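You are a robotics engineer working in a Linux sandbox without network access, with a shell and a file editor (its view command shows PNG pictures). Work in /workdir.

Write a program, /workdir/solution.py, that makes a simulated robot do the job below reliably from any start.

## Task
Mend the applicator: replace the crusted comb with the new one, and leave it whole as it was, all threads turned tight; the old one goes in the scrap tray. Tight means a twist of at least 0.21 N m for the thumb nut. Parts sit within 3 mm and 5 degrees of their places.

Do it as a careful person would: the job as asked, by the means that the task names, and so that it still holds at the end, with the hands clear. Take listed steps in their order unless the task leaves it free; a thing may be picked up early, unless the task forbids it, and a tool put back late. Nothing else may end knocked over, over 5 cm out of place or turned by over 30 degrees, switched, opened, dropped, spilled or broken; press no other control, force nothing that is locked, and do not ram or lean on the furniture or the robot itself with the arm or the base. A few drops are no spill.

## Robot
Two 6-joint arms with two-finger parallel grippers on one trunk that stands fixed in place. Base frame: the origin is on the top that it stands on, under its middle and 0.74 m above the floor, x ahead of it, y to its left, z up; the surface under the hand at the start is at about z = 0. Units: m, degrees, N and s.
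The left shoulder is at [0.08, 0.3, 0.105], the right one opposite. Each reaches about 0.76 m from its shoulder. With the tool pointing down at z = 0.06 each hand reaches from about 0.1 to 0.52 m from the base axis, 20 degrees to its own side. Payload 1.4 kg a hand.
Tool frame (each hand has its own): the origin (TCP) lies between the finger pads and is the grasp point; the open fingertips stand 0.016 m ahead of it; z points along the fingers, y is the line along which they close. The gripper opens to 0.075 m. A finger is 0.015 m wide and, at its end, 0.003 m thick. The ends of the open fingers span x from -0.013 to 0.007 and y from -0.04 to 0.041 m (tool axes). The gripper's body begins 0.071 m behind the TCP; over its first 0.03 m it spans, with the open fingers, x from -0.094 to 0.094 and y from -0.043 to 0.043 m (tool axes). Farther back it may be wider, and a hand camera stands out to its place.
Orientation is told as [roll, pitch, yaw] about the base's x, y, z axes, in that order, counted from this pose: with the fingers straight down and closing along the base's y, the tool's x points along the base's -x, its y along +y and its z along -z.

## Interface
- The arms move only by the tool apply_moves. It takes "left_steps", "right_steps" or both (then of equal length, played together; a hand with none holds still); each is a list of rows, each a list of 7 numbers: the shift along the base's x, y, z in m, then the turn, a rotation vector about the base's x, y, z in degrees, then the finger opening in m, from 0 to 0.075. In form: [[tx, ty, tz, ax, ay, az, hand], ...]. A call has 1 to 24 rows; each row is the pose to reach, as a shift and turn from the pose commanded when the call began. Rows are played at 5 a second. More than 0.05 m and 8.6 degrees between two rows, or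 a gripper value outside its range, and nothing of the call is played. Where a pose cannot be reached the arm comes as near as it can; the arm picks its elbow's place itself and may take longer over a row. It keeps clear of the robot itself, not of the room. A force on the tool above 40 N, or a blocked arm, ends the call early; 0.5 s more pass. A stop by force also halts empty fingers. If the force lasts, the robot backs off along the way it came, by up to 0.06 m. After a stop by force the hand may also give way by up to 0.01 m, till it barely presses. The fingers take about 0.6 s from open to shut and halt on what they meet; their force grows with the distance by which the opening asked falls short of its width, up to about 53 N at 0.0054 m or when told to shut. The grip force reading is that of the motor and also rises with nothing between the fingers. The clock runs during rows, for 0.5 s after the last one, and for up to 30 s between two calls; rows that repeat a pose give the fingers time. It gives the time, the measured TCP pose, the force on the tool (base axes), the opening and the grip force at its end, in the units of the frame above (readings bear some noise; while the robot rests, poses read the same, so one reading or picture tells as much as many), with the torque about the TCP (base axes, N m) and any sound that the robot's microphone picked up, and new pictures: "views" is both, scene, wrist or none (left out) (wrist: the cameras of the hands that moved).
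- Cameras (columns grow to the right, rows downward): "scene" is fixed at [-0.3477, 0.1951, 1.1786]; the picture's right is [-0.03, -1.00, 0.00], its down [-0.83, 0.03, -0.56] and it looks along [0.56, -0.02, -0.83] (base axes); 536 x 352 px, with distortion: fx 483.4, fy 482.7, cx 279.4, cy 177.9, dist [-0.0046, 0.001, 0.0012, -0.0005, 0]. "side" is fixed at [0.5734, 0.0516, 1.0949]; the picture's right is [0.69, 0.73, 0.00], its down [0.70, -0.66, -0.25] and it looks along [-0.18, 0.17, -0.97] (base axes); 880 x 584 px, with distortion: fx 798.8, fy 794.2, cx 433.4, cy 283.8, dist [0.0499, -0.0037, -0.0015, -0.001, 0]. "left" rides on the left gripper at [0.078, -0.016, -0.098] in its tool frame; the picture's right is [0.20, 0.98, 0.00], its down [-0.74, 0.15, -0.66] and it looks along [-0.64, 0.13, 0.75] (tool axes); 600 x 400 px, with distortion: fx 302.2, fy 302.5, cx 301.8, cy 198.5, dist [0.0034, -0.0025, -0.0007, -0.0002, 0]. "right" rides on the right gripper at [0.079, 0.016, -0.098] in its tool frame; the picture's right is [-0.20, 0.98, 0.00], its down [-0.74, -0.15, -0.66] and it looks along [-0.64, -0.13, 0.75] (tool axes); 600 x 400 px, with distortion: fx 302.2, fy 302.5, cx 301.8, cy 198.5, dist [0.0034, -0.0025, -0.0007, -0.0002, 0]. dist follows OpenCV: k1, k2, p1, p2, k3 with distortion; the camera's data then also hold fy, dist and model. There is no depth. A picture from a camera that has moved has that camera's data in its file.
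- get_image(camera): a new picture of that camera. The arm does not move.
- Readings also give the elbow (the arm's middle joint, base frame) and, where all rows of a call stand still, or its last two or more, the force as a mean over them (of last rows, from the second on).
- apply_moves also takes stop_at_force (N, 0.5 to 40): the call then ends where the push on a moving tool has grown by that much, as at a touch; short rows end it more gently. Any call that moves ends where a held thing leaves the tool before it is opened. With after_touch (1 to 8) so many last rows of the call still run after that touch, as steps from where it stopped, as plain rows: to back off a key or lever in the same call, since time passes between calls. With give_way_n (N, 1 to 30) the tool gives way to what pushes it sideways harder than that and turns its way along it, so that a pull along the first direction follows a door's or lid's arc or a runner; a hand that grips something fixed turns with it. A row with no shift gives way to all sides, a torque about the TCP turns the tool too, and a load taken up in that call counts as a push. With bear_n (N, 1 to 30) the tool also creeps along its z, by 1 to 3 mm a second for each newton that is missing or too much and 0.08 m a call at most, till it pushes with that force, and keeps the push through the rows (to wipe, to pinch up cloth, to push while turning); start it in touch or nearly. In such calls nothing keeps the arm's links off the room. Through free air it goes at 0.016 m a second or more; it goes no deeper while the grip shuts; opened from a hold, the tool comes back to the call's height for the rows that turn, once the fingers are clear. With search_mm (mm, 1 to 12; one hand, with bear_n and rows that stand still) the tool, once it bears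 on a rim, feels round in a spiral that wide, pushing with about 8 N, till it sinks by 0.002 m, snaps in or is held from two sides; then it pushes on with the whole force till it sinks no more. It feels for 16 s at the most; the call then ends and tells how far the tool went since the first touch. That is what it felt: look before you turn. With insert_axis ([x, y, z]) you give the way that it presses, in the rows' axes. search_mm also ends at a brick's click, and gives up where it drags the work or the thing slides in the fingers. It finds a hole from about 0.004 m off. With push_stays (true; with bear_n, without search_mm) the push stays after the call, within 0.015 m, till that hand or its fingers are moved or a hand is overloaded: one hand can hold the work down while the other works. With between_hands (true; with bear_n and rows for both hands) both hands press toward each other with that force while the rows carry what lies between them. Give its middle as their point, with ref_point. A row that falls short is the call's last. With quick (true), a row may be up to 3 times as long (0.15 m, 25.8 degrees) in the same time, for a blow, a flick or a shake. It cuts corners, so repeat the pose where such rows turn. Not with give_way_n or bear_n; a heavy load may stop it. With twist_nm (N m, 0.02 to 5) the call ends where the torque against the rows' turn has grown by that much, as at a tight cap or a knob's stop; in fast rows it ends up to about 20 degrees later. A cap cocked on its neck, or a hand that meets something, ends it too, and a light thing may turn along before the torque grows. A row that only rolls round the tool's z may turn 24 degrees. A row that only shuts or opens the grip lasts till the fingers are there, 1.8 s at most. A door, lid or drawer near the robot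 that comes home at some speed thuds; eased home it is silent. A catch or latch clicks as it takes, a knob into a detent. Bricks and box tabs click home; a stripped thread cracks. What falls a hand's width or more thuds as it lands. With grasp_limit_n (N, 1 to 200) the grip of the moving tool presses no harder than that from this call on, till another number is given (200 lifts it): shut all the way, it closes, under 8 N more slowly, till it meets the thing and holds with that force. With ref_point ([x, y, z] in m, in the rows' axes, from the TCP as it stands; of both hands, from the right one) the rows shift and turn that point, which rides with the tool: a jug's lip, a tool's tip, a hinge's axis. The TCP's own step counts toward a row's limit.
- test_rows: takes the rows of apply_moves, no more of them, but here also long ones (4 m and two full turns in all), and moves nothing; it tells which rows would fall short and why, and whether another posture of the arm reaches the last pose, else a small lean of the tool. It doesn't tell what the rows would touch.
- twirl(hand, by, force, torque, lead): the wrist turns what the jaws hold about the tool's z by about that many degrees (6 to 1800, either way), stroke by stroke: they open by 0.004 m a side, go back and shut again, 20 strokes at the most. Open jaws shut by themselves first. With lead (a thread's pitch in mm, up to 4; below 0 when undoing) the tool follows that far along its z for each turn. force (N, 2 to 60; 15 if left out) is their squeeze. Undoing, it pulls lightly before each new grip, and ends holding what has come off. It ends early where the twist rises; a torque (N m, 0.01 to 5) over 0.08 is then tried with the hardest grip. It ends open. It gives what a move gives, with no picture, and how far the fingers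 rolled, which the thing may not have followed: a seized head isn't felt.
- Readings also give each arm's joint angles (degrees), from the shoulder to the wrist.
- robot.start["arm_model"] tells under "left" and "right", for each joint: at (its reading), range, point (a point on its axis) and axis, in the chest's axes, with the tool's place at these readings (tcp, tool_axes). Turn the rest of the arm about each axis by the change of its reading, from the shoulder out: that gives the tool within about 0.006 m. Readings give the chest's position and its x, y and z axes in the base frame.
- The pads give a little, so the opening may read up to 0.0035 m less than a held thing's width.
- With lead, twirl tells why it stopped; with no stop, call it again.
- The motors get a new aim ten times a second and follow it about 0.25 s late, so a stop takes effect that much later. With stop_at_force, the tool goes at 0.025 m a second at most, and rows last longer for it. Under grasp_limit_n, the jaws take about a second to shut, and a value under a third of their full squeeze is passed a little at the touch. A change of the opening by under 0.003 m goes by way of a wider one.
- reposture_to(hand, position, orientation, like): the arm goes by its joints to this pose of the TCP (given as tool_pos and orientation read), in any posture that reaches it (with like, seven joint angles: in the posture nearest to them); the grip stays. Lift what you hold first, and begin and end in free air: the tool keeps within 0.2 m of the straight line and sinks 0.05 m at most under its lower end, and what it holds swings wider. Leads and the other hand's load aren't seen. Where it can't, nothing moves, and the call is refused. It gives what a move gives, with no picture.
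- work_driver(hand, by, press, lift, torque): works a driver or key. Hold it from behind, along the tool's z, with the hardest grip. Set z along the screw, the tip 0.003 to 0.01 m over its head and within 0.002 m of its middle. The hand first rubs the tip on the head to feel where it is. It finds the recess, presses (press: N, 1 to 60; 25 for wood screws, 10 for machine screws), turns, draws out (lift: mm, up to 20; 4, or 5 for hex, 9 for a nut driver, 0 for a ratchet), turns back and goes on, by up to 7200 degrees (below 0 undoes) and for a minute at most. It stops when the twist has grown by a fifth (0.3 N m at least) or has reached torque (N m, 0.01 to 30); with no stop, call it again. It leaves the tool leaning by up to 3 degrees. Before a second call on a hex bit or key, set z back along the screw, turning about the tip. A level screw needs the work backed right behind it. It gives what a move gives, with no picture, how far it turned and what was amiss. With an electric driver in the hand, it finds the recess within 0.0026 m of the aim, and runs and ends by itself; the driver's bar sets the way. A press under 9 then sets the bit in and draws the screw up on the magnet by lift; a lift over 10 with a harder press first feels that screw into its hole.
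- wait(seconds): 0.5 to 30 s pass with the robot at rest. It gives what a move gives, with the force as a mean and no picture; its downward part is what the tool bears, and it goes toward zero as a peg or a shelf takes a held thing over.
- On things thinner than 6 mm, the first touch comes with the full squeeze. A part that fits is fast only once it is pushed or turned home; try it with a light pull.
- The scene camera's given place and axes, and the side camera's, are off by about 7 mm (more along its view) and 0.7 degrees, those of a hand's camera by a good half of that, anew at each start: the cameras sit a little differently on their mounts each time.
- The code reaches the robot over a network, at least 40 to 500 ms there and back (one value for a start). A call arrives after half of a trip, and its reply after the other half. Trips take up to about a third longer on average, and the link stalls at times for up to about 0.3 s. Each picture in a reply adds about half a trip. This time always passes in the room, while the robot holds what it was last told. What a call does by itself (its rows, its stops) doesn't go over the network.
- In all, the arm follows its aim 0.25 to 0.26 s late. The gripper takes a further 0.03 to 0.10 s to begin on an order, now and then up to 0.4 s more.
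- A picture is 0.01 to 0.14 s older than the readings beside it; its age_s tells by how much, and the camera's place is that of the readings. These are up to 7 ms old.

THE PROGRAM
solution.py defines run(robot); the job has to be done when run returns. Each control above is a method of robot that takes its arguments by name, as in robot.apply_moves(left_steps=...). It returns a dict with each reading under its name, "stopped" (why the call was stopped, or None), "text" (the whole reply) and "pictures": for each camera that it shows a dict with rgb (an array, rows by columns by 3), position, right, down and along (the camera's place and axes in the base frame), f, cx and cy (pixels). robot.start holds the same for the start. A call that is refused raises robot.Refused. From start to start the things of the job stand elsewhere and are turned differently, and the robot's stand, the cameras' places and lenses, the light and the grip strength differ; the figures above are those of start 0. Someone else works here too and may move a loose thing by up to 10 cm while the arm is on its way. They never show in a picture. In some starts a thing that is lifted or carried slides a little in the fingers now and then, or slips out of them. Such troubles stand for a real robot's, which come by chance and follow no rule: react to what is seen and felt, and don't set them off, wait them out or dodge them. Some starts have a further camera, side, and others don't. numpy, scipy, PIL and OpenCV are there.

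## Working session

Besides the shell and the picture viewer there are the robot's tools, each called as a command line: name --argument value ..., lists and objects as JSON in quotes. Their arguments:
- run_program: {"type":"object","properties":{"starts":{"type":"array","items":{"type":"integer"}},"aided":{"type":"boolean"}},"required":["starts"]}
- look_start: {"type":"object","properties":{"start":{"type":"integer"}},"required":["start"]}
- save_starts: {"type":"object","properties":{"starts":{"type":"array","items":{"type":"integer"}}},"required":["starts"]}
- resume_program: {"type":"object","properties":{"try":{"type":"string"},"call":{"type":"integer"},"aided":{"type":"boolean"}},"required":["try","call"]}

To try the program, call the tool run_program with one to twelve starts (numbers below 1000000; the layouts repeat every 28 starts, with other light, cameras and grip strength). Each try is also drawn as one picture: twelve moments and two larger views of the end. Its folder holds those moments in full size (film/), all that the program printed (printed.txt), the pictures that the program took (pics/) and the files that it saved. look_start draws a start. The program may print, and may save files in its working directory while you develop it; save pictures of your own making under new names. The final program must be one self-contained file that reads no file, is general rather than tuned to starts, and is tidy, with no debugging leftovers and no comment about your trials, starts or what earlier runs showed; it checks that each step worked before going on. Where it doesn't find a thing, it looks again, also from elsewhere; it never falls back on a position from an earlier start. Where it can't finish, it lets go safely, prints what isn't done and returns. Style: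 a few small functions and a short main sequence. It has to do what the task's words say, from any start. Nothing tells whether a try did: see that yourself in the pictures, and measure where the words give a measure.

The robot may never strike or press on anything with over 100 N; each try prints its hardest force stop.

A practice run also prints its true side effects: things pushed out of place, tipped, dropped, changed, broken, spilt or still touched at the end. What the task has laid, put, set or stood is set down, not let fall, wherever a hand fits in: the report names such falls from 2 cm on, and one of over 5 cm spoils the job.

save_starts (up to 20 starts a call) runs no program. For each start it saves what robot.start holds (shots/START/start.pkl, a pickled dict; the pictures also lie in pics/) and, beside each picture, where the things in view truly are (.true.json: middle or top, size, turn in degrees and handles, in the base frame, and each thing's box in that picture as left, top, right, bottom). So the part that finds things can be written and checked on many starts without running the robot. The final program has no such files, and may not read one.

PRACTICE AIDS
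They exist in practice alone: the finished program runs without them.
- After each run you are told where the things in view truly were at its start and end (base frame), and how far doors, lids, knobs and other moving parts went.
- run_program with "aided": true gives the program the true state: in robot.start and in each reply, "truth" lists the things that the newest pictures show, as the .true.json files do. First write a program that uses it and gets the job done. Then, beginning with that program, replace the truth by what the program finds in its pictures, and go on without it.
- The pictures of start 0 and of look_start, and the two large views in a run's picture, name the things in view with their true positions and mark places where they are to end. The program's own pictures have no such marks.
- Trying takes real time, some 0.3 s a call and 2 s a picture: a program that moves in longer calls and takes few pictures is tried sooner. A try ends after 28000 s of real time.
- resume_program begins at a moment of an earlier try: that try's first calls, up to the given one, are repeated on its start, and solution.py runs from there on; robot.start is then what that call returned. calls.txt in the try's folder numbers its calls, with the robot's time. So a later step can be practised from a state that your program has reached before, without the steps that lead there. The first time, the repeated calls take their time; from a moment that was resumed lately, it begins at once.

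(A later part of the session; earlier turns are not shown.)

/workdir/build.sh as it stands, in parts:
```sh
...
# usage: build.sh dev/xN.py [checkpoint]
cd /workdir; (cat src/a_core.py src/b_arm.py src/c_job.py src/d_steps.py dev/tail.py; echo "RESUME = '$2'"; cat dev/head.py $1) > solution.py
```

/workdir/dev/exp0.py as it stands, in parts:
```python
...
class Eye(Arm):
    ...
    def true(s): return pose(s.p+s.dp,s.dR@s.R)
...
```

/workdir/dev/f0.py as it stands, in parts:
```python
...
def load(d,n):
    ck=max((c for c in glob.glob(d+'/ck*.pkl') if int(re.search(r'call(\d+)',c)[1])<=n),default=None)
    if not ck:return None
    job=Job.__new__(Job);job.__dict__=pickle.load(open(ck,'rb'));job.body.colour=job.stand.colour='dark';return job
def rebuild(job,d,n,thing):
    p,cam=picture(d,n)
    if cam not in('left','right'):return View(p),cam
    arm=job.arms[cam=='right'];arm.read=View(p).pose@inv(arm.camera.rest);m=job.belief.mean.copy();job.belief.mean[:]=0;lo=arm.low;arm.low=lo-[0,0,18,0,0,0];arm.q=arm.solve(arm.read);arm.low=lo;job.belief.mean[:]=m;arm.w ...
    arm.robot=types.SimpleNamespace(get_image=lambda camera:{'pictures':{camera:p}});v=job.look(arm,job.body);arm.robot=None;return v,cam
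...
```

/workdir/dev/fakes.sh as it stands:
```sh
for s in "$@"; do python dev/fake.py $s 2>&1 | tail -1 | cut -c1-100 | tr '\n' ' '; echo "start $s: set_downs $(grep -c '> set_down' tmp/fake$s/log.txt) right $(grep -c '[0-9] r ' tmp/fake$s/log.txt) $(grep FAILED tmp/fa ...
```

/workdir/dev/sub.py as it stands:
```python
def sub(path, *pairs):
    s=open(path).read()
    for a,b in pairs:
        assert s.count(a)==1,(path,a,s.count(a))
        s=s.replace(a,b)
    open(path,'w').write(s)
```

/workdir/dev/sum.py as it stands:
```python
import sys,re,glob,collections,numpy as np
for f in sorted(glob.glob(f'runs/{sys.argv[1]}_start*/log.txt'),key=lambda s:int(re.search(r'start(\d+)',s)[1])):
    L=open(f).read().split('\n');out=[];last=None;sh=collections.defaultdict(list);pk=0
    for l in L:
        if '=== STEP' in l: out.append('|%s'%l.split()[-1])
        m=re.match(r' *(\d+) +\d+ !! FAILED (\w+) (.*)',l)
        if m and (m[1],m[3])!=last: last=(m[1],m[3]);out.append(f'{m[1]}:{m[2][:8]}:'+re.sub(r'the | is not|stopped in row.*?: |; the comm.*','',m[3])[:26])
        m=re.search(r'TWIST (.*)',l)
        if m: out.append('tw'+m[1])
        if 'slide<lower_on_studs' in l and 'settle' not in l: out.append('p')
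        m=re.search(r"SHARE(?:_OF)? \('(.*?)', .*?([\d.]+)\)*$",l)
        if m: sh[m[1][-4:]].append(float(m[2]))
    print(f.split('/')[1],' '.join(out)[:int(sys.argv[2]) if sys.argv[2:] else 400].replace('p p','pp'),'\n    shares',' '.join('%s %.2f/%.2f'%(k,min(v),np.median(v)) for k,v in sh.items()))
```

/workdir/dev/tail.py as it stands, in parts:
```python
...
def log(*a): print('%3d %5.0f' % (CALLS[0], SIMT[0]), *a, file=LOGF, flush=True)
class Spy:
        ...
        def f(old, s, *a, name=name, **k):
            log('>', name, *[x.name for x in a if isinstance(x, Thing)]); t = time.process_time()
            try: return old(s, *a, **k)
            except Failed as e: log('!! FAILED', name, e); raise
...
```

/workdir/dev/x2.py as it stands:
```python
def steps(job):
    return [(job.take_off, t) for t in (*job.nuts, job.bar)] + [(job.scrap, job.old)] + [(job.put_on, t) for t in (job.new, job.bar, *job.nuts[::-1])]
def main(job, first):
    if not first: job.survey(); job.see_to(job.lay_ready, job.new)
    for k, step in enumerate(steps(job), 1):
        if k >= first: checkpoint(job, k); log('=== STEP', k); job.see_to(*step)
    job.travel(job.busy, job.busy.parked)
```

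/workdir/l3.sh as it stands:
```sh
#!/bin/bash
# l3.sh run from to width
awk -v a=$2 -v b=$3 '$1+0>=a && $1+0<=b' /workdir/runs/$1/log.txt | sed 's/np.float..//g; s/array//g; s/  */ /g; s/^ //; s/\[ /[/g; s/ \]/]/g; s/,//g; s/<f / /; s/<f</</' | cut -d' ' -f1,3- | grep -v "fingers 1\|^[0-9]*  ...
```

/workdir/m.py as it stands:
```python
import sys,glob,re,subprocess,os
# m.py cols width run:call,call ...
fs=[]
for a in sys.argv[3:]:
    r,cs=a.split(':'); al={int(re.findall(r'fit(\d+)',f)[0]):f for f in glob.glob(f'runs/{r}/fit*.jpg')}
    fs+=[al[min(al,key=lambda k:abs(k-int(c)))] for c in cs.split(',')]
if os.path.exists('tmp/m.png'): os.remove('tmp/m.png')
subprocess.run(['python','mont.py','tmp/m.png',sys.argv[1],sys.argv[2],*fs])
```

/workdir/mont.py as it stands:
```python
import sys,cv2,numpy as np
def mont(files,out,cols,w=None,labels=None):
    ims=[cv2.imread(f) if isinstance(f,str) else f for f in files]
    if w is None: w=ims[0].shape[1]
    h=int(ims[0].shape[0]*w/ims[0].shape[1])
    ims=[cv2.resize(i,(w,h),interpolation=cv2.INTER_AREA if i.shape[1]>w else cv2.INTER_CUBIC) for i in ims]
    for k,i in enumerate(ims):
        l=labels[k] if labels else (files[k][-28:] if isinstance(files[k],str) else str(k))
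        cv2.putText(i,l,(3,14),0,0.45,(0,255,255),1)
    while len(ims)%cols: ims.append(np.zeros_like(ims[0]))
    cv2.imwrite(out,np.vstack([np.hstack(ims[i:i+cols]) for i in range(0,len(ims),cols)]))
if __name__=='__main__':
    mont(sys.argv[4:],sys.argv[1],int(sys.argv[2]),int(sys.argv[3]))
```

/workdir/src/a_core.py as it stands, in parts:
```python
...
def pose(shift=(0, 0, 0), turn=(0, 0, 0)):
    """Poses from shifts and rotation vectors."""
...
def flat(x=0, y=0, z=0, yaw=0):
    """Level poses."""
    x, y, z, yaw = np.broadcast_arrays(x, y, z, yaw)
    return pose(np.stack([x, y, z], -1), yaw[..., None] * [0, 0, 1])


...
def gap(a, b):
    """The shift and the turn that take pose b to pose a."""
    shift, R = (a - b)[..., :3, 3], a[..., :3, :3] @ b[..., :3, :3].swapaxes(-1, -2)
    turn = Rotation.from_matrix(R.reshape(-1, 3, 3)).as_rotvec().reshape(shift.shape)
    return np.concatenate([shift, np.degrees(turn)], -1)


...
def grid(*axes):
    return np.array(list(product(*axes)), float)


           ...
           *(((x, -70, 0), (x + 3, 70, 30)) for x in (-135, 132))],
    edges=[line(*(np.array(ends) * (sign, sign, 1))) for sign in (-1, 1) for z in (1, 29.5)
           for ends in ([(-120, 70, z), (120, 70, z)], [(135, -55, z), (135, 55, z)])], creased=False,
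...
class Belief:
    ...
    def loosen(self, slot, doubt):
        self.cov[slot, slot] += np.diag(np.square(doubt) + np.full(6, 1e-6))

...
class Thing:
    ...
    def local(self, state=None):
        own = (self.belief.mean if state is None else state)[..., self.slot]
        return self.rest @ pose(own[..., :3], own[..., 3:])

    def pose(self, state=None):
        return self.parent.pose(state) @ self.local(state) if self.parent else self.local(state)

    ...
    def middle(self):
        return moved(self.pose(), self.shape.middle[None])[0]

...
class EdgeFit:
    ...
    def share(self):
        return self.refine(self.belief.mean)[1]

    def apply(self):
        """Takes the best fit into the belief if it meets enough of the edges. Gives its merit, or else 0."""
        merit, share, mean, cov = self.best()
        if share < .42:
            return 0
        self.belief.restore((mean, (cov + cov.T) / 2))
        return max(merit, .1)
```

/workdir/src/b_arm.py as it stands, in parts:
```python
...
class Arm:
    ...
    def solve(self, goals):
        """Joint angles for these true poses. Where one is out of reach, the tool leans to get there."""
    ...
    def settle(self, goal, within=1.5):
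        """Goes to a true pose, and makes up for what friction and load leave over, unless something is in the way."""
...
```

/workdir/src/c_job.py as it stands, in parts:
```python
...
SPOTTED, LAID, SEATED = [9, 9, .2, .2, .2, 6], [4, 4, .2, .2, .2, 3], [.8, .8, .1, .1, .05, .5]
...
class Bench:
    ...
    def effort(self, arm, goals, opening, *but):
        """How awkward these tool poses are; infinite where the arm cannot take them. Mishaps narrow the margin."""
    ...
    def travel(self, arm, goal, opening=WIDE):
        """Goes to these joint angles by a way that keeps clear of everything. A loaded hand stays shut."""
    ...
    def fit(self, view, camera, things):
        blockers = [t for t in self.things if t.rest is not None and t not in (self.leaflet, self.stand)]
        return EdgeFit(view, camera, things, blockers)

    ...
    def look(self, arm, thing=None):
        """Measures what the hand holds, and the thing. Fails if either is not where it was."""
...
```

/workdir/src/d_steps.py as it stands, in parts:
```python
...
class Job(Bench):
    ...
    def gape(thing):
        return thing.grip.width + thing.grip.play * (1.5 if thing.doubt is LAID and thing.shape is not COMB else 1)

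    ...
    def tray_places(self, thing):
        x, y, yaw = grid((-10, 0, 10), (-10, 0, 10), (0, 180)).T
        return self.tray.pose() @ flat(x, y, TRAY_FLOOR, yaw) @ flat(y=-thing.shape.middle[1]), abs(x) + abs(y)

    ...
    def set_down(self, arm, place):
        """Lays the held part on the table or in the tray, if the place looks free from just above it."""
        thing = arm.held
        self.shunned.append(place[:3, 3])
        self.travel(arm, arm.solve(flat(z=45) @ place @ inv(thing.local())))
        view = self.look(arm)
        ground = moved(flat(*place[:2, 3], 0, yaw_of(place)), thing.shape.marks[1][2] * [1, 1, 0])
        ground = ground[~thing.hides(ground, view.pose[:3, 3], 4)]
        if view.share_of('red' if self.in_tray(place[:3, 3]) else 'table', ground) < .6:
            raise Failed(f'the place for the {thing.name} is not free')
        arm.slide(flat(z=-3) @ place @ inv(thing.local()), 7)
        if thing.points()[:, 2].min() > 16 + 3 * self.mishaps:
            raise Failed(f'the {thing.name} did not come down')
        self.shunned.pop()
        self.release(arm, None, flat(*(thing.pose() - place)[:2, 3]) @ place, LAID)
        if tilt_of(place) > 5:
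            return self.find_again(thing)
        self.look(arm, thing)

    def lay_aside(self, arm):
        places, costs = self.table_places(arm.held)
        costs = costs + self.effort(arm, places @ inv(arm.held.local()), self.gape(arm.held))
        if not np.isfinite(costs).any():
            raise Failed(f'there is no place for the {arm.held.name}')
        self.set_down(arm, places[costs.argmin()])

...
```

```bash
cd /workdir; python - <<'E'
import json
for t in json.load(open('shots/0/pics/000_side.true.json'))['things']:
    if 'scrap' in t['name']:print(t)
E
for s in 133 140 141 137; do grep -E "fit (scrap tray|crusted comb 1)" runs/039_start$s/log.txt | sed 's/  */ /g' | cut -c1-150; done; ./l3.sh 039_start135 60 75 150
```

```text
{'name': 'comb scrap', 'top': [0.619, 0.4, 0.004], 'size': [0.264, 0.134], 'yaw': -135.0}
{'name': 'scrap tray', 'centre': [0.619, 0.4, 0.015], 'size': [0.27, 0.14, 0.03], 'yaw': -135.0, 'tilt': 0, 'foot_top_z': [0.0, 0.03], 'box': [545, 277, 753, 386]}
 7 9 fit scrap tray 1 n 120 merit 73 share 0.72 change [ 7.1 2.5 -0.4 -0.8 -0.8 1.1] local [257.9 456.3 -0. 0. -0. -86.9] off [ 0. 0.1 0.1 0.9 -0.1 -0
 7 9 fit scrap tray 1 n 120 merit 72 share 0.72 change [ 7.1 2.6 -0.4 -0.9 -0.9 1.1] local [257.8 456.3 -0. -0. -0. 93.1] off [ 0. 0.1 0.1 0.9 -0.1 -0
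174 315 fit crusted comb 1 n 155 merit 93 share 0.83 change [ 0.1 -0.1 0.1 -0.1 0.1 -0. ] local [ 0.3 -28.7 23. -0.2 -0.4 0. ] off [ 0.1 -0.2 -0. -2.1
177 324 fit crusted comb 1 n 154 merit 96 share 0.85 change [ 0.1 -0. 0.1 0.1 -0. -0. ] local [ 0.4 -28.7 23.1 -0.1 -0.4 0. ] off [ 0.1 -0.2 -0. -2.1 
181 329 fit crusted comb 1 n 200 merit 124 share 0.86 change [ 0.6 1.8 -0.3 -0.2 -0.2 -0.1] local [247.8 456.1 4. -0.1 -0.1 91.7] off [ 0.2 -0.2 -0. -
184 334 fit scrap tray 1 n 95 merit 78 share 0.83 change [ -0.3 -18.1 -1.9 -0.1 -0.4 0.4] local [258.2 472.1 -0. 0. -0.1 -89.3] off [ 0.1 -0.2 -0.1 -2
185 334 fit crusted comb 1 n 365 merit 135 share 0.62 change [ 4.6 4.5 1.4 -0.8 0.6 0.5] local [249.6 451.9 4.2 -0.2 -0.2 91. ] off [ 0.2 -0.1 -0. -2.
 7 11 fit scrap tray 1 n 175 merit 113 share 0.80 change [ 4.8 -4.5 -6.7 -2.1 0.3 -1.4] local [ 621.7 400. -0. 0. -0. -133.1] off [ 0. 0.1 0.1 1.1 -0.
 7 11 fit scrap tray 1 n 175 merit 113 share 0.80 change [ 4.8 -4.5 -6.6 -2.1 0.3 -1.4] local [621.8 400. -0. 0. -0. 46.9] off [ 0. 0.1 0.1 1.1 -0.9 -
152 280 fit crusted comb 1 n 167 merit 97 share 0.81 change [ 0.3 0.1 0.1 0.3 -0.1 -0.1] local [ 4. -28.8 22.8 0.3 15.9 -0.1] off [-0.1 -0.2 0.5 1.3 0
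155 289 fit crusted comb 1 n 167 merit 104 share 0.85 change [ 0.2 0.1 0. -0. 0.1 0. ] local [ 4.2 -28.7 22.8 0.3 16. -0.1] off [-0.1 -0.2 0.5 1.3 0.6
159 294 fit crusted comb 1 n 198 merit 133 share 0.91 change [ 0.5 -2.2 -1. 0.2 -0.2 0.3] local [602.8 400.3 4. 0.1 -0. 45.6] off [-0.1 -0.1 0.5 1.3 0
162 299 fit scrap tray 1 n 176 merit 117 share 0.85 change [2.3 6.9 0.3 0. 0.5 0.1] local [626.5 403.6 0. 0.1 0. 45.8] off [-0.1 -0.2 0.5 1.3 0.5 -1.4
163 299 fit crusted comb 1 n 393 merit 199 share 0.76 change [ 3.7 -1.7 1.7 0.1 0. 0.2] local [600.2 401. 4. 0.1 -0.1 45.1] off [-0.1 -0.1 0.4 1.3 0.5
 7 12 fit scrap tray 1 n 176 merit 117 share 0.85 change [ 3.7 -8.7 -5.6 -1.7 1.3 -1.4] local [ 624.8 398.3 -0. 0. 0. -134.3] off [ 0. 0.1 0.1 0.5 -1.
 7 12 fit scrap tray 1 n 176 merit 106 share 0.75 change [ 6.3 -1.2 -7.7 -2.4 1.2 -1.7] local [627.5 401. -0. 0. -0. 45.4] off [ 0. 0.1 0.1 1.1 -1.7 -
153 308 fit crusted comb 1 n 235 merit 98 share 0.67 change [-0.1 0.5 0.4 -0.2 -0.1 0.1] local [ -13.2 29.2 31. -37.1 -0.3 -175.9] off [-0.1 -0.3 0.4 
155 314 fit crusted comb 1 n 234 merit 119 share 0.76 change [ 0.1 -0.2 -0.5 0.1 0.2 -0.2] local [ -13.1 29. 30.5 -37.4 -0. -175.9] off [-0.1 -0.3 0.4
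159 321 fit crusted comb 1 n 342 merit 141 share 0.67 change [ 0.7 -1.9 -2. -0.2 -0.4 -0.1] local [ 613.5 390.8 4. 0.1 0.1 -134.9] off [-0.1 -0.2 0.4 
162 326 fit scrap tray 1 n 176 merit 107 share 0.82 change [ 1.6 3.5 0.5 0.1 0.4 -0.1] local [ 626.8 398.9 0. -0. 0.1 -135.2] off [-0.1 -0.2 0.4 0.9 -
163 326 fit crusted comb 1 n 376 merit 178 share 0.74 change [ 0.5 -0.5 0.9 -0.2 0.1 0.4] local [ 612.9 390.5 4. 0.2 0.2 -135.2] off [-0.1 -0.2 0.4 0.
 7 9 fit scrap tray 1 n 120 merit 94 share 0.87 change [ 1.3 2.4 -0.1 -0.2 -1.4 -1.5] local [253.7 462.6 -0. -0. -0. 91.2] off [ 0. 0.1 0.1 0.9 0.7 -0
 7 9 fit scrap tray 1 n 120 merit 94 share 0.87 change [ 1.3 2.4 -0.1 -0.2 -1.4 -1.5] local [253.7 462.6 -0. 0. -0. -88.8] off [ 0. 0.1 0.1 0.9 0.7 -0
193 339 fit crusted comb 1 n 148 merit 86 share 0.82 change [-0.1 -0.8 -0. 0.2 0.1 0. ] local [ -0.2 -28.8 23.1 0.5 -0.1 -0.2] off [ 0.1 0.4 0.1 -1.5 
196 347 fit crusted comb 1 n 147 merit 94 share 0.86 change [0.1 0. 0. 0. 0. 0.1] local [ -0.1 -28.8 23.2 0.5 -0.1 -0.1] off [ 0.1 0.4 0.1 -1.5 1.6 -0
200 352 fit crusted comb 1 n 191 merit 123 share 0.88 change [ 0.1 0.5 1. -0.3 -0.8 -0. ] local [245.5 462.5 4. -0. -0.1 90.8] off [ 0.1 0.4 0.1 -1.5 
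203 357 fit scrap tray 1 n 140 merit 83 share 0.79 change [ 3.2 19.3 0. -0.2 -0.7 0.6] local [253.4 480.4 -0. -0.2 -0.2 90.1] off [ 0.1 0.4 0.1 -1.5 1
204 357 fit crusted comb 1 n 412 merit 218 share 0.80 change [ 1.2 -0. -0.4 -0.1 0.9 0.2] local [245.5 460.7 4. 0.3 0.1 90.6] off [ 0.1 0.4 0.1 -1.5 1
60 l stroke<unscrew 3 at [428.5 171.4 99.1] err [-0.1 0.5 -0.4 0.4 0.6 0.3] F [4.2 -2.2 0.6] Mz -0.04 w 28.9 32.3 j [74.7 89.2 -108.9] 
61 l stroke<unscrew 10 at [422.4 174.3 98.7] err [-6.2 3.4 -1.6 1.3 1.5 -0.5] F [4.4 -0.9 2.1] Mz -0.06 w 28.9 32.4 j [75.8 90.1 108.] 
62 l slide<rise<unscrew 3 at [423.4 174. 112.6] err [0.9 -0.3 -0.1 -0. -0. -0.] F [-2.4 0.6 -0.9] Mz -0.02 w 28.9 31.8 j [79.1 90.1 108.] 
63 l grip<take 1 at [423.2 174. 112.7] err [0.7 -0.3 -0. -0. -0. 0.1] F [0.7 0.1 -1.1] Mz -0.03 w 28.8 54.2 j [79.1 90.1 108.1] 
64 l slide<take 2 at [423.1 173.7 127.6] err [-0.1 -0.2 -0.1 -0.1 -0.1 0.] F [-1.4 -0.3 -1.7] Mz 0.0 w 28.8 54.4 j [82.3 90. 108.1] 
65 fit first nut 1 n 63 merit 31 share 0.50 change [1.7 4.5 -3.9 0.8 0.5 0.] local [5.8 -1.6 15.6 -0.2 4.6 -125.4] off [-0.1 0. 0.1 0. 0.5 -0.3] 0.2s
67 fit first nut 1 n 63 merit 39 share 0.59 change [0.1 0.4 0.1 -0.6 0.7 0.1] local [5.8 -1.2 15.7 -1.4 4.3 -125.4] off [-0.1 0. 0.1 0. 0.5 -0.3] 0.2s
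67 !! FAILED free_hand there is no place for the first nut
69 fit first nut 1 n 64 merit 42 share 0.63 change [-0. 0.2 0.1 -0.5 0.3 0.] local [5.8 -1. 15.8 -2. 4. -125.3] off [-0.1 0. 0.1 0. 0.5 -0.3] 0.2s
69 !! FAILED free_hand there is no place for the first nut
71 fit first nut 1 n 64 merit 42 share 0.63 change [0. 0. 0.1 -0.4 0.2 0.] local [5.8 -1. 15.9 -2.4 3.7 -125.3] off [-0.1 0. 0.1 0. 0.5 -0.3] 0.2s
72 l travel<set_down 8 at [344.8 242.4 61.8] err [-0.3 -0.9 0.6 -0.2 0.4 0.1] F [1.1 -0.4 0.0] Mz 0.04 w 28.8 54.7 j [62.6 92.4 80.1] 
73 fit first nut 1 n 64 merit 43 share 0.60 change [-0.1 0. 0. -0.1 0.1 0.] local [5.7 -0.9 15.9 -2.6 3.5 -125.3] off [-0.1 0. 0.1 0. 0.5 -0.3] 0.2s
74 l slide<set_down 7 at [344.8 241.8 18.4] err [-0.3 -1.3 5.1 -0.3 0. -0.] F [0.1 0.2 5.0] Mz 0.01 w 28.8 54.4 j [52. 92.3 80.1] 
75 l grip<release<set_down 1 at [344.4 242.1 16.4] err [-0.7 -1. 3.2 -0.4 -0.1 0.1] F [-0.4 -0.8 0.0] Mz -0.01 w 42.7 0.0 j [51.4 92.3 80.1] 
```

```bash
cd /workdir; grep -E "fit " runs/039_start135/log.txt | awk '$1<140' | sed 's/  */ /g' | cut -c1-170 | awk 'NR<22 || /applicator/'; python m.py 3 420 039_start133:7,184 039_start135:7,10,14,21
```

```text
 0 0 fit fingers 1 n 174 merit 108 share 0.93 change [ 0. 0. 0. 0. 0. -0.] local [-2.2 1.2 -7.8 -0.1 -0. 0.2] off [-0. 0. 0. 0. 0. -0.] 0.3s
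 0 0 fit fingers 1 n 174 merit 103 share 0.90 change [-0. 0. -0. 0. 0. 0.] local [-2.8 -1.5 0.9 -0. 0.1 0.1] off [-0. -0. -0. -0. -0. -0.] 0.3s
 2 3 fit fingers 1 n 174 merit 108 share 0.92 change [-0. -0. 0. 0. 0. -0.] local [-2.2 1.2 -7.8 -0.1 -0. 0.2] off [ 0. 0. 0. -0. 0. 0.] 0.0s
 7 10 fit fingers 1 n 174 merit 98 share 0.86 change [ 0. 0. 0. 0. -0. 0.] local [-2.2 1.2 -7.8 -0.1 -0. 0.2] off [ 0. 0. -0. 0. 0. -0.] 0.0s
 7 10 fit scrap tray 1 n 176 merit 118 share 0.82 change [-0.7 2.3 -3.3 -0.9 -2.8 0.6] local [585.1 357.2 -0. -0. -0. 40. ] off [ 0. 0.1 0.1 1.5 1.6 -0.8] 0.5s
 7 10 fit scrap tray 1 n 176 merit 118 share 0.82 change [-0.7 2.3 -3.2 -0.9 -2.8 0.6] local [ 585.1 357.3 -0. 0. -0. -140. ] off [ 0. 0.1 0.1 1.5 1.6 -0.8] 0.5s
 10 14 fit fingers 1 n 174 merit 106 share 0.91 change [-0. 0. -0. 0. 0. 0.] local [-2.2 1.2 -7.8 -0.1 -0. 0.2] off [ 0. 0.1 0.1 1.5 1.6 -0.8] 0.0s
 10 14 fit applicator 6 n 734 merit 344 share 0.68 change [ 9.6 0.5 -2.6 -1.1 2.2 0.6] local [ 377.2 126.5 0. 0. 0.1 -140.2] off [-0. 0. 0. 0.2 1.7 -0.9] 1.6s
 10 14 fit applicator 6 n 922 merit 139 share 0.38 change [10.3 -7.8 -2.5 -1. 1.6 0.7] local [378.9 128.8 0. 0.1 -0. 39.6] off [-0. -0. 0.1 0.6 1.7 -1.1] 1.7s
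 13 21 fit fingers 1 n 174 merit 101 share 0.88 change [-0. -0. -0. -0. 0. -0.] local [-2.1 1.2 -7.8 -0.1 -0.1 0.2] off [-0. 0. 0. 0.2 1.7 -0.9] 0.0s
 13 21 fit new comb 1 n 412 merit 15 share 0.28 change [ 5.2 0.2 -3.8 -0.2 -0.2 0.2] local [ 169.1 -58. 0. 0. -0. -163.3] off [-0.1 -0.1 0. 0.2 1.8 -0.9] 0.7s
 13 21 fit new comb 1 n 442 merit 243 share 0.80 change [ 3.7 0.2 -4.2 0. -0.7 0.4] local [168.8 -55.7 0. -0. -0. 16.3] off [-0.1 -0.1 0. 0.2 1.7 -1. ] 0.7s
 18 27 fit applicator 6 n 625 merit 289 share 0.70 change [ 0.2 -10.4 5.5 2.4 1.8 0.3] local [ 375.6 125.5 -0. -0. 0.2 -139.5] off [-0.1 -0. 0. 0.1 0.5 -0.4] 1.0s
 20 29 fit applicator 6 n 618 merit 283 share 0.69 change [-0.4 0.6 -0.4 0.1 0. 0. ] local [ 375.4 125.3 -0. -0. 0.1 -139.3] off [-0.1 0.1 0.2 -0.1 0.5 -0.2] 0.4s
 23 32 fit applicator 6 n 529 merit 242 share 0.70 change [-0.4 -0.2 -0.1 0. 0. 0. ] local [ 375.4 125.4 -0. -0.1 0.1 -139.3] off [-0.1 0. 0.1 0. 0.5 -0.3] 0.2s
 65 123 fit first nut 1 n 63 merit 31 share 0.50 change [ 1.7 4.5 -3.9 0.8 0.5 0. ] local [ 5.8 -1.6 15.6 -0.2 4.6 -125.4] off [-0.1 0. 0.1 0. 0.5 -0.3] 0.2s
 67 125 fit first nut 1 n 63 merit 39 share 0.59 change [ 0.1 0.4 0.1 -0.6 0.7 0.1] local [ 5.8 -1.2 15.7 -1.4 4.3 -125.4] off [-0.1 0. 0.1 0. 0.5 -0.3] 0.2s
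 69 127 fit first nut 1 n 64 merit 42 share 0.63 change [-0. 0.2 0.1 -0.5 0.3 0. ] local [ 5.8 -1. 15.8 -2. 4. -125.3] off [-0.1 0. 0.1 0. 0.5 -0.3] 0.2s
 71 128 fit first nut 1 n 64 merit 42 share 0.63 change [ 0. 0. 0.1 -0.4 0.2 0. ] local [ 5.8 -1. 15.9 -2.4 3.7 -125.3] off [-0.1 0. 0.1 0. 0.5 -0.3] 0.2s
 73 132 fit first nut 1 n 64 merit 43 share 0.60 change [-0.1 0. 0. -0.1 0.1 0. ] local [ 5.7 -0.9 15.9 -2.6 3.5 -125.3] off [-0.1 0. 0.1 0. 0.5 -0.3] 0.2s
 77 138 fit first nut 1 n 103 merit 73 share 0.72 change [-3.3 2.2 -0. -0.3 -0.1 -0. ] local [ 343.6 239. 0. -0. 0. -158.6] off [-0.1 -0. 0.1 -0. 0.4 -0.2] 0.3s
 80 140 fit applicator 5 n 0 merit -inf share 0.00 change [0. 0. 0. 0. 0. 0.] local [ 377.4 125.7 -0. -0. 0.1 -140.2] off [-0.1 -0.1 0. 0.2 1.7 -1. ] 0.0s
 84 150 fit applicator 5 n 355 merit 85 share 0.51 change [-1.6 2. 13.4 1.7 1.5 0.5] local [ 376.6 125.1 -0. 0. 0.1 -139.9] off [-0.1 0.4 0.1 -0.2 0.8 -0.5] 0.9s
 88 160 fit applicator 5 n 4 merit -inf share 0.00 change [0. 0. 0. 0. 0. 0.] local [ 376.5 125.1 -0. 0. 0.1 -139.9] off [-0.1 0.4 0.1 -0.2 0.8 -0.5] 0.0s
 91 199 fit applicator 5 n 269 merit 155 share 0.75 change [-2.3 5.8 -5.8 0.1 0. -0.3] local [ 378.8 121.3 -0. -0. 0.1 -140. ] off [-0.2 0.4 -0.1 -0. 0.4 -0.1] 0.4s
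 94 202 fit applicator 5 n 257 merit 140 share 0.71 change [ 0.2 0.8 -0.3 0.3 -0. 0. ] local [ 379. 121.1 -0. -0. 0.1 -139.9] off [-0.1 0.5 0.2 -0.4 0.3 -0.1] 0.3s
 96 204 fit applicator 5 n 251 merit 148 share 0.76 change [-0.2 0.2 0.1 0.1 0. -0. ] local [ 379.1 121. -0. -0. 0.1 -139.9] off [-0.2 0.6 0.3 -0.5 0.3 -0.1] 0.3s
```

View /workdir/tmp/m.png

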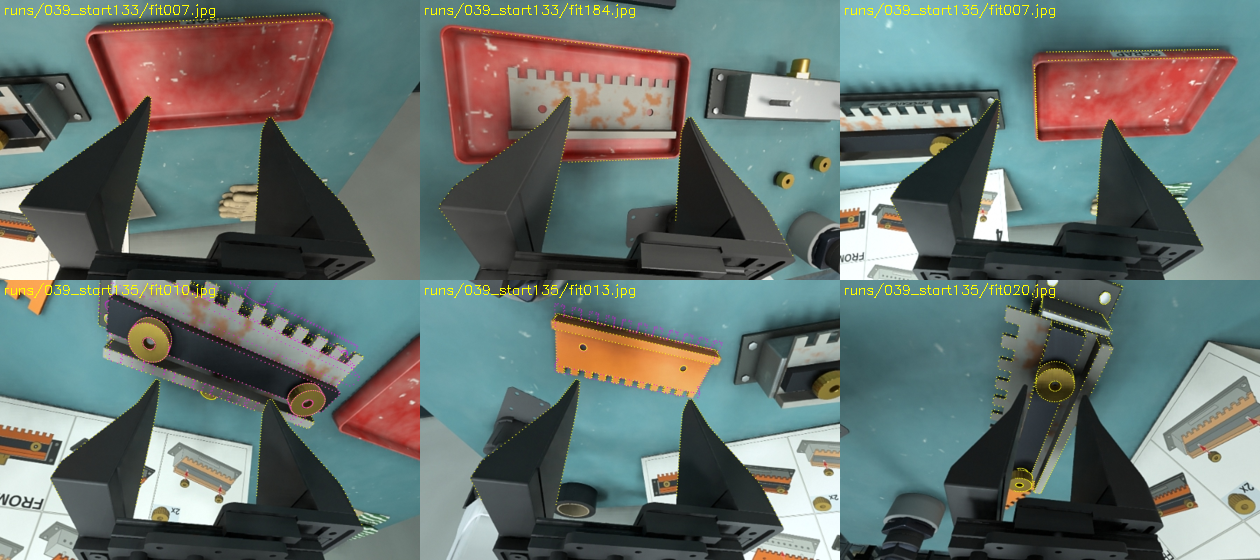

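```bash
cd /workdir; python - <<'E'
exec(open('dev/sub.py').read())
sub('src/a_core.py',("for z in (1, 29.5)","for z in (1, 30)"))
sub('src/d_steps.py',("costs = costs + self.effort(arm, places @ inv(arm.held.local()), self.gape(arm.held))","costs = costs + self.effort(arm, flat(z=8) @ places @ inv(arm.held.local()), self.gape(arm.held))"),
("x, y, yaw = grid((-10, 0, 10), (-10, 0, 10), (0, 180)).T","x, y, yaw = grid((-8, 0, 8), (-8, 0, 8), (0, 180)).T"),
("flat(y=-thing.shape.middle[1]), abs(x) + abs(y)","flat(y=-thing.shape.middle[1]), 3 * (abs(x) + abs(y))"))
E
./build.sh dev/x2.py; cat > dev/t1.py <<'E'
exec(open('/workdir/dev/f0.py').read())
ims=[]
for s,n in((133,184),(137,203),(140,162),(141,162),(134,0),(142,0)):
    d=f'/workdir/runs/039_start{s}'
    n=n or int([l for l in open(d+'/log.txt') if 'fit scrap tray' in l][-1].split()[0])
    job=load(d,n);job.old.rest=None;v,cam=rebuild(job,d,n,job.tray);job.belief.loosen(job.tray.slot,SPOTTED);f=job.fit(v,job.worker.camera,[job.tray]);f.apply();print(s,f.share(),gap(job.tray.pose(),pose()));ims.append(cv2.resize(v.im,(600,400),interpolation=cv2.INTER_AREA)[:260])
cv2.imwrite('/workdir/tmp/m.png',np.vstack([np.hstack(ims[i:i+2]) for i in(0,2,4)]))
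E
python dev/t1.py
```

```text
133 0.8834985636500302 [257.6 477.5   0.    0.1  -0.1 -89.7]
137 0.6149695443577 [255.4 474.8  -0.    0.    0.   90.3]
140 0.8031058853882107 [625.1 400.4  -0.    0.2   0.1  45.3]
141 0.7461705555726853 [ 624.7  398.5   -0.    -0.1    0.2 -135. ]
134 0.7819147711972548 [309.  519.9  -0.    0.2   0.3  90. ]
142 0.9499346899392934 [307.4 515.2  -0.   -0.    0.2 -91. ]
```

View /workdir/tmp/m.png

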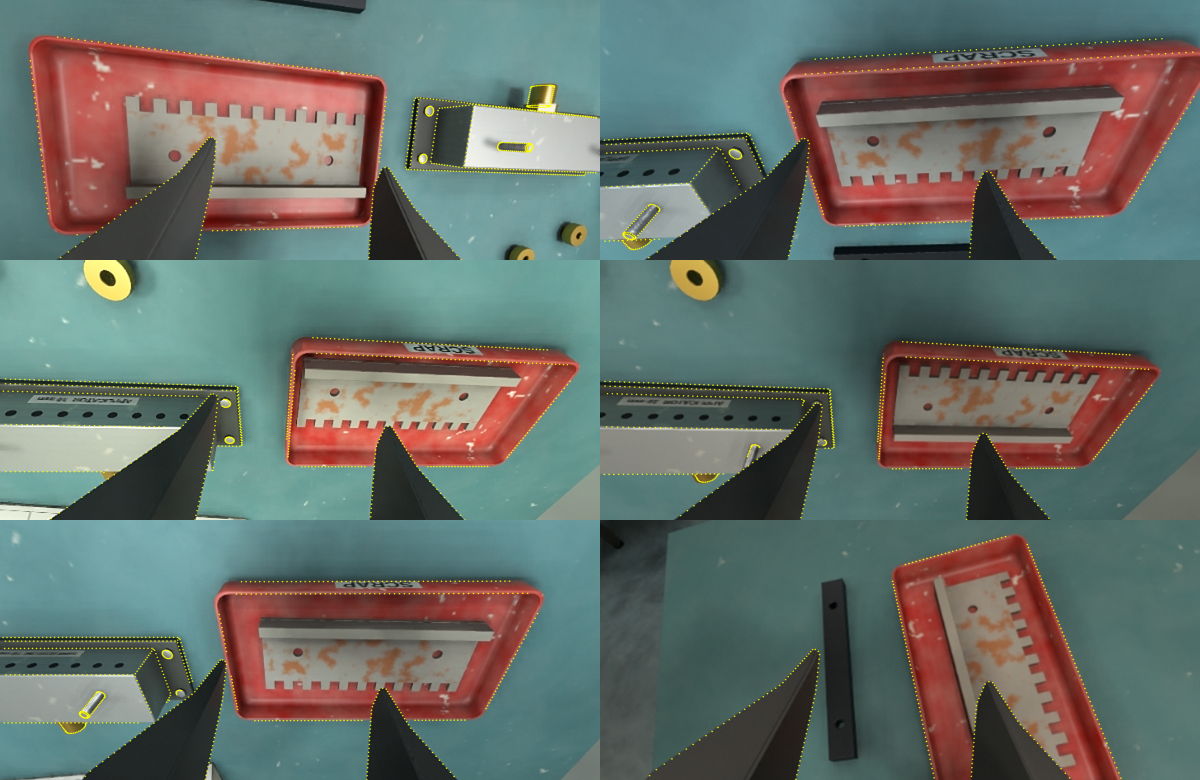

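```bash
cd /workdir; python - <<'E'
exec(open('dev/sub.py').read())
sub('src/d_steps.py',("""        self.travel(arm, arm.solve(flat(z=45) @ place @ inv(thing.local())))
        view = self.look(arm)
""","""        above = flat(z=45) @ place @ inv(thing.local())
        self.travel(arm, arm.solve(above))
        arm.settle(above, within=4)
        view = self.look(arm)
"""))
E
./build.sh dev/x2.py; bash dev/fakes.sh 0; rm -rf src_v5; cp -r src src_v5
```

```text
16 s 380 MB start 0: set_downs 4 right 0 
```

run_program --starts '[143,144,145,146,147,148,149,152,153,154]'

```text
start 143: the program ran to its end; ended at 772 s after 541 calls; force stops 0; side effects: none; picture: runs/040_start143/film.png
truly, at the start (base frame, m): new comb middle [0.188, -0.15, 0.011], turned -37.0 degrees; clamp bar middle [0.297, 0.057, 0.066], turned -135.0 degrees; thumb nut middle [0.346, 0.106, 0.081], turned -135.0 degrees; thumb nut middle [0.247, 0.007, 0.081], turned -135.0 degrees; crusted comb middle [0.293, 0.061, 0.066], turned -135.0 degrees; comb scrap top [0.513, 0.293, 0.004], turned -135.0 degrees; scrap tray middle [0.513, 0.293, 0.015], turned -135.0 degrees; applicator leaflet middle [0.539, -0.172, 0.133], turned -132.0 degrees; duct tape middle [0.191, -0.544, 0.024], turned -135.0 degrees
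truly, at the end (base frame, m): new comb middle [0.293, 0.061, 0.066], turned -134.0 degrees; clamp bar middle [0.297, 0.056, 0.066], turned -135.0 degrees; thumb nut middle [0.346, 0.106, 0.081], turned -86.0 degrees; thumb nut middle [0.247, 0.007, 0.081], turned 50.0 degrees; crusted comb middle [0.516, 0.289, 0.015], turned 44.0 degrees; comb scrap top [0.513, 0.293, 0.004], turned -135.0 degrees; duct tape middle [0.191, -0.544, 0.024], turned -135.0 degrees; scrap tray middle [0.513, 0.293, 0.015], turned -135.0 degrees; applicator leaflet middle [0.539, -0.172, 0.133], turned -132.0 degrees

start 144: the program ran to its end; ended at 733 s after 464 calls; force stops 0; side effects: none; picture: runs/040_start144/film.png
truly, at the start (base frame, m): new comb middle [0.226, 0.17, 0.011], turned -97.0 degrees; clamp bar middle [0.368, 0.127, 0.066], turned -135.0 degrees; thumb nut middle [0.417, 0.177, 0.081], turned -135.0 degrees; thumb nut middle [0.318, 0.078, 0.081], turned -135.0 degrees; crusted comb middle [0.363, 0.132, 0.066], turned -135.0 degrees; comb scrap top [0.583, 0.364, 0.004], turned -135.0 degrees; scrap tray middle [0.583, 0.364, 0.015], turned -135.0 degrees; applicator leaflet middle [0.484, -0.084, 0.133], turned -144.0 degrees; duct tape middle [0.262, -0.474, 0.024], turned -135.0 degrees
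truly, at the end (base frame, m): new comb middle [0.365, 0.132, 0.066], turned -135.0 degrees; clamp bar middle [0.367, 0.126, 0.066], turned -135.0 degrees; thumb nut middle [0.417, 0.177, 0.081], turned 172.0 degrees; thumb nut middle [0.318, 0.078, 0.081], turned -66.0 degrees; crusted comb middle [0.584, 0.361, 0.015], turned 45.0 degrees; comb scrap top [0.583, 0.364, 0.004], turned -135.0 degrees; applicator leaflet middle [0.484, -0.084, 0.133], turned -144.0 degrees; duct tape middle [0.262, -0.474, 0.024], turned -135.0 degrees; scrap tray middle [0.583, 0.364, 0.015], turned -135.0 degrees

start 145: the program ran to its end; ended at 969 s after 586 calls; force stops 0; side effects: none; picture: runs/040_start145/film.png
truly, at the start (base frame, m): new comb middle [0.24, -0.178, 0.011], turned -149.0 degrees; clamp bar middle [0.32, 0.2, 0.066], turned -90.0 degrees; thumb nut middle [0.32, 0.27, 0.081], turned -90.0 degrees; thumb nut middle [0.32, 0.13, 0.081], turned -90.0 degrees; crusted comb middle [0.314, 0.2, 0.066], turned -90.0 degrees; comb scrap top [0.305, 0.52, 0.004], turned -90.0 degrees; applicator leaflet middle [0.594, 0.14, 0.133], turned -98.0 degrees; scrap tray middle [0.305, 0.52, 0.015], turned -90.0 degrees; duct tape middle [0.67, -0.3, 0.024], turned -90.0 degrees
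truly, at the end (base frame, m): new comb middle [0.314, 0.201, 0.066], turned -90.0 degrees; clamp bar middle [0.321, 0.2, 0.066], turned -90.0 degrees; thumb nut middle [0.32, 0.27, 0.081], turned -85.0 degrees; thumb nut middle [0.32, 0.13, 0.081], turned 4.0 degrees; crusted comb middle [0.31, 0.517, 0.015], turned 90.0 degrees; comb scrap top [0.305, 0.52, 0.004], turned -90.0 degrees; scrap tray middle [0.305, 0.52, 0.015], turned -90.0 degrees

start 146: the program ran to its end; ended at 757 s after 482 calls; force stops 0; side effects: none; picture: runs/040_start146/film.png
truly, at the start (base frame, m): new comb middle [0.186, -0.055, 0.011], turned 131.0 degrees; clamp bar middle [0.32, 0.2, 0.066], turned -90.0 degrees; thumb nut middle [0.32, 0.27, 0.081], turned -90.0 degrees; thumb nut middle [0.32, 0.13, 0.081], turned -90.0 degrees; crusted comb middle [0.314, 0.2, 0.066], turned -90.0 degrees; comb scrap top [0.305, 0.52, 0.004], turned -90.0 degrees; applicator leaflet middle [0.602, 0.14, 0.133], turned -108.0 degrees; scrap tray middle [0.305, 0.52, 0.015], turned -90.0 degrees; duct tape middle [0.67, -0.3, 0.024], turned -90.0 degrees
truly, at the end (base frame, m): new comb middle [0.315, 0.201, 0.066], turned -90.0 degrees; clamp bar middle [0.321, 0.2, 0.066], turned -90.0 degrees; thumb nut middle [0.32, 0.27, 0.081], turned 5.0 degrees; thumb nut middle [0.32, 0.13, 0.081], turned 15.0 degrees; crusted comb middle [0.306, 0.519, 0.015], turned 90.0 degrees; comb scrap top [0.305, 0.52, 0.004], turned -90.0 degrees; scrap tray middle [0.305, 0.52, 0.015], turned -90.0 degrees; duct tape middle [0.67, -0.3, 0.024], turned -90.0 degrees

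start 147: the program ran to its end; ended at 765 s after 503 calls; force stops 0; side effects: none; picture: runs/040_start147/film.png
truly, at the start (base frame, m): new comb middle [0.227, -0.117, 0.011], turned 150.0 degrees; clamp bar middle [0.32, 0.2, 0.066], turned -90.0 degrees; thumb nut middle [0.32, 0.27, 0.081], turned -90.0 degrees; thumb nut middle [0.32, 0.13, 0.081], turned -90.0 degrees; crusted comb middle [0.314, 0.2, 0.066], turned -90.0 degrees; comb scrap top [0.305, 0.52, 0.004], turned -90.0 degrees; scrap tray middle [0.305, 0.52, 0.015], turned -90.0 degrees; applicator leaflet middle [0.61, 0.104, 0.133], turned -83.0 degrees; duct tape middle [0.67, -0.3, 0.024], turned -90.0 degrees
truly, at the end (base frame, m): new comb middle [0.314, 0.2, 0.066], turned -89.0 degrees; clamp bar middle [0.32, 0.201, 0.066], turned -90.0 degrees; thumb nut middle [0.32, 0.27, 0.081], turned -137.0 degrees; thumb nut middle [0.32, 0.13, 0.081], turned -112.0 degrees; crusted comb middle [0.306, 0.522, 0.015], turned 90.0 degrees; comb scrap top [0.305, 0.52, 0.004], turned -90.0 degrees; scrap tray middle [0.305, 0.52, 0.015], turned -90.0 degrees; duct tape middle [0.67, -0.3, 0.024], turned -90.0 degrees; applicator leaflet middle [0.61, 0.104, 0.133], turned -83.0 degrees

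start 148: the program ran to its end; ended at 733 s after 458 calls; force stops 0; side effects: none; picture: runs/040_start148/film.png
truly, at the start (base frame, m): new comb middle [0.231, 0.019, 0.011], turned -22.0 degrees; clamp bar middle [0.27, 0.25, 0.066], turned -90.0 degrees; thumb nut middle [0.27, 0.32, 0.081], turned -90.0 degrees; thumb nut middle [0.27, 0.18, 0.081], turned -90.0 degrees; crusted comb middle [0.264, 0.25, 0.066], turned -90.0 degrees; comb scrap top [0.255, 0.57, 0.004], turned -90.0 degrees; applicator leaflet middle [0.564, 0.244, 0.133], turned -95.0 degrees; duct tape middle [0.62, -0.25, 0.024], turned -90.0 degrees; scrap tray middle [0.255, 0.57, 0.015], turned -90.0 degrees
truly, at the end (base frame, m): new comb middle [0.265, 0.251, 0.066], turned -90.0 degrees; clamp bar middle [0.27, 0.251, 0.066], turned -90.0 degrees; thumb nut middle [0.27, 0.32, 0.081], turned -85.0 degrees; thumb nut middle [0.27, 0.18, 0.081], turned 76.0 degrees; crusted comb middle [0.262, 0.572, 0.015], turned -90.0 degrees; comb scrap top [0.255, 0.57, 0.004], turned -90.0 degrees; duct tape middle [0.62, -0.25, 0.024], turned -90.0 degrees; scrap tray middle [0.255, 0.57, 0.015], turned -90.0 degrees; applicator leaflet middle [0.564, 0.244, 0.133], turned -95.0 degrees

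start 149: the program ran to its end; ended at 711 s after 472 calls; force stops 0; side effects: none; picture: runs/040_start149/film.png
truly, at the start (base frame, m): new comb middle [0.208, -0.03, 0.011], turned 23.0 degrees; clamp bar middle [0.27, 0.25, 0.066], turned -90.0 degrees; thumb nut middle [0.27, 0.32, 0.081], turned -90.0 degrees; thumb nut middle [0.27, 0.18, 0.081], turned -90.0 degrees; crusted comb middle [0.264, 0.25, 0.066], turned -90.0 degrees; comb scrap top [0.255, 0.57, 0.004], turned -90.0 degrees; applicator leaflet middle [0.544, 0.246, 0.133], turned -99.0 degrees; duct tape middle [0.62, -0.25, 0.024], turned -90.0 degrees; scrap tray middle [0.255, 0.57, 0.015], turned -90.0 degrees
truly, at the end (base frame, m): new comb middle [0.265, 0.251, 0.066], turned -90.0 degrees; clamp bar middle [0.271, 0.25, 0.066], turned -90.0 degrees; thumb nut middle [0.27, 0.32, 0.081], turned -78.0 degrees; thumb nut middle [0.27, 0.18, 0.081], turned 16.0 degrees; crusted comb middle [0.257, 0.572, 0.015], turned -89.0 degrees; comb scrap top [0.255, 0.57, 0.004], turned -90.0 degrees; duct tape middle [0.62, -0.25, 0.024], turned -90.0 degrees; scrap tray middle [0.255, 0.57, 0.015], turned -90.0 degrees; applicator leaflet middle [0.544, 0.246, 0.133], turned -99.0 degrees

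start 152: the program ran to its end; ended at 781 s after 533 calls; force stops 0; side effects: none; picture: runs/040_start152/film.png
truly, at the start (base frame, m): new comb middle [0.245, -0.115, 0.011], turned 157.0 degrees; clamp bar middle [0.27, 0.15, 0.066], turned -90.0 degrees; thumb nut middle [0.27, 0.22, 0.081], turned -90.0 degrees; thumb nut middle [0.27, 0.08, 0.081], turned -90.0 degrees; crusted comb middle [0.264, 0.15, 0.066], turned -90.0 degrees; comb scrap top [0.255, 0.47, 0.004], turned -90.0 degrees; applicator leaflet middle [0.579, 0.171, 0.133], turned -91.0 degrees; scrap tray middle [0.255, 0.47, 0.015], turned -90.0 degrees; duct tape middle [0.62, -0.35, 0.024], turned -90.0 degrees; work gloves middle [0.609, 0.598, 0.013], turned -98.0 degrees
truly, at the end (base frame, m): new comb middle [0.265, 0.15, 0.066], turned -90.0 degrees; clamp bar middle [0.271, 0.15, 0.066], turned -90.0 degrees; thumb nut middle [0.27, 0.22, 0.081], turned -178.0 degrees; thumb nut middle [0.27, 0.08, 0.081], turned -148.0 degrees; crusted comb middle [0.262, 0.474, 0.015], turned 90.0 degrees; comb scrap top [0.255, 0.47, 0.004], turned -90.0 degrees; scrap tray middle [0.255, 0.47, 0.015], turned -90.0 degrees; duct tape middle [0.62, -0.35, 0.024], turned -90.0 degrees

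start 153: the program ran to its end; ended at 893 s after 491 calls; force stops 0; side effects: none; picture: runs/040_start153/film.png
truly, at the start (base frame, m): new comb middle [0.21, -0.151, 0.011], turned 110.0 degrees; clamp bar middle [0.32, 0.2, 0.066], turned -90.0 degrees; thumb nut middle [0.32, 0.27, 0.081], turned -90.0 degrees; thumb nut middle [0.32, 0.13, 0.081], turned -90.0 degrees; crusted comb middle [0.314, 0.2, 0.066], turned -90.0 degrees; comb scrap top [0.305, 0.52, 0.004], turned -90.0 degrees; applicator leaflet middle [0.578, 0.103, 0.133], turned -107.0 degrees; scrap tray middle [0.305, 0.52, 0.015], turned -90.0 degrees; duct tape middle [0.67, -0.3, 0.024], turned -90.0 degrees
truly, at the end (base frame, m): new comb middle [0.314, 0.201, 0.066], turned -90.0 degrees; clamp bar middle [0.321, 0.2, 0.066], turned -90.0 degrees; thumb nut middle [0.32, 0.27, 0.081], turned 13.0 degrees; thumb nut middle [0.32, 0.13, 0.081], turned 6.0 degrees; crusted comb middle [0.311, 0.522, 0.015], turned 90.0 degrees; comb scrap top [0.305, 0.52, 0.004], turned -90.0 degrees; scrap tray middle [0.305, 0.52, 0.015], turned -90.0 degrees; duct tape middle [0.67, -0.3, 0.024], turned -90.0 degrees; applicator leaflet middle [0.578, 0.103, 0.133], turned -107.0 degrees

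start 154: the program ran to its end; ended at 815 s after 508 calls; force stops 0; side effects: none; picture: runs/040_start154/film.png
truly, at the start (base frame, m): new comb middle [0.103, -0.112, 0.011], turned 61.0 degrees; clamp bar middle [0.332, 0.092, 0.066], turned -135.0 degrees; thumb nut middle [0.382, 0.141, 0.081], turned -135.0 degrees; thumb nut middle [0.283, 0.042, 0.081], turned -135.0 degrees; crusted comb middle [0.328, 0.096, 0.066], turned -135.0 degrees; comb scrap top [0.548, 0.329, 0.004], turned -135.0 degrees; scrap tray middle [0.548, 0.329, 0.015], turned -135.0 degrees; applicator leaflet middle [0.544, -0.083, 0.133], turned -141.0 degrees; duct tape middle [0.226, -0.509, 0.024], turned -135.0 degrees
truly, at the end (base frame, m): new comb middle [0.329, 0.096, 0.066], turned -135.0 degrees; clamp bar middle [0.333, 0.093, 0.066], turned -135.0 degrees; thumb nut middle [0.382, 0.141, 0.081], turned -27.0 degrees; thumb nut middle [0.283, 0.042, 0.081], turned 3.0 degrees; crusted comb middle [0.551, 0.322, 0.015], turned 44.0 degrees; comb scrap top [0.548, 0.329, 0.004], turned -135.0 degrees; duct tape middle [0.226, -0.509, 0.024], turned -135.0 degrees; scrap tray middle [0.548, 0.329, 0.015], turned -135.0 degrees
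```

```bash
cd /workdir; python dev/sum.py 040 600 | grep -v shares
```

```text
040_start143 |1 |2 |3 |4 |5 190:take:fingers missed new comb p |6 p |7 p tw0.47 |8 p tw0.43 
040_start144 |1 |2 |3 |4 |5 p |6 p |7 p tw0.45 |8 p tw0.44 
040_start145 |1 |2 |3 |4 |5 pp pp pp pp p 255:lower_on:new comb does not go on st pp p |6 p |7 p tw0.11 tw0.49 |8 p tw0.45 
040_start146 |1 |2 |3 |4 |5 pp pp p |6 p |7 p tw0.42 |8 p tw0.5 
040_start147 |1 |2 |3 |4 |5 p |6 214:reach_fo:clamp bar where it was p |7 p tw0.47 |8 p tw0.43 
040_start148 |1 |2 |3 |4 |5 p |6 p |7 p tw0.51 |8 p tw0.55 
040_start149 |1 |2 |3 |4 |5 p |6 p |7 p tw0.45 |8 p tw0.54 
040_start152 |1 |2 |3 154:set_down:held thing left tool |4 |5 p |6 p |7 p tw0.09 tw0.44 |8 p tw0.43 
040_start153 |1 84:set_down:held thing left tool |2 |3 |4 |5 pp |6 p |7 p tw0.46 |8 p tw0.47 
040_start154 21:reach_fo:arm fell short |1 |2 |3 |4 |5 p |6 p |7 p tw0.44 |8 p tw0.51 
```

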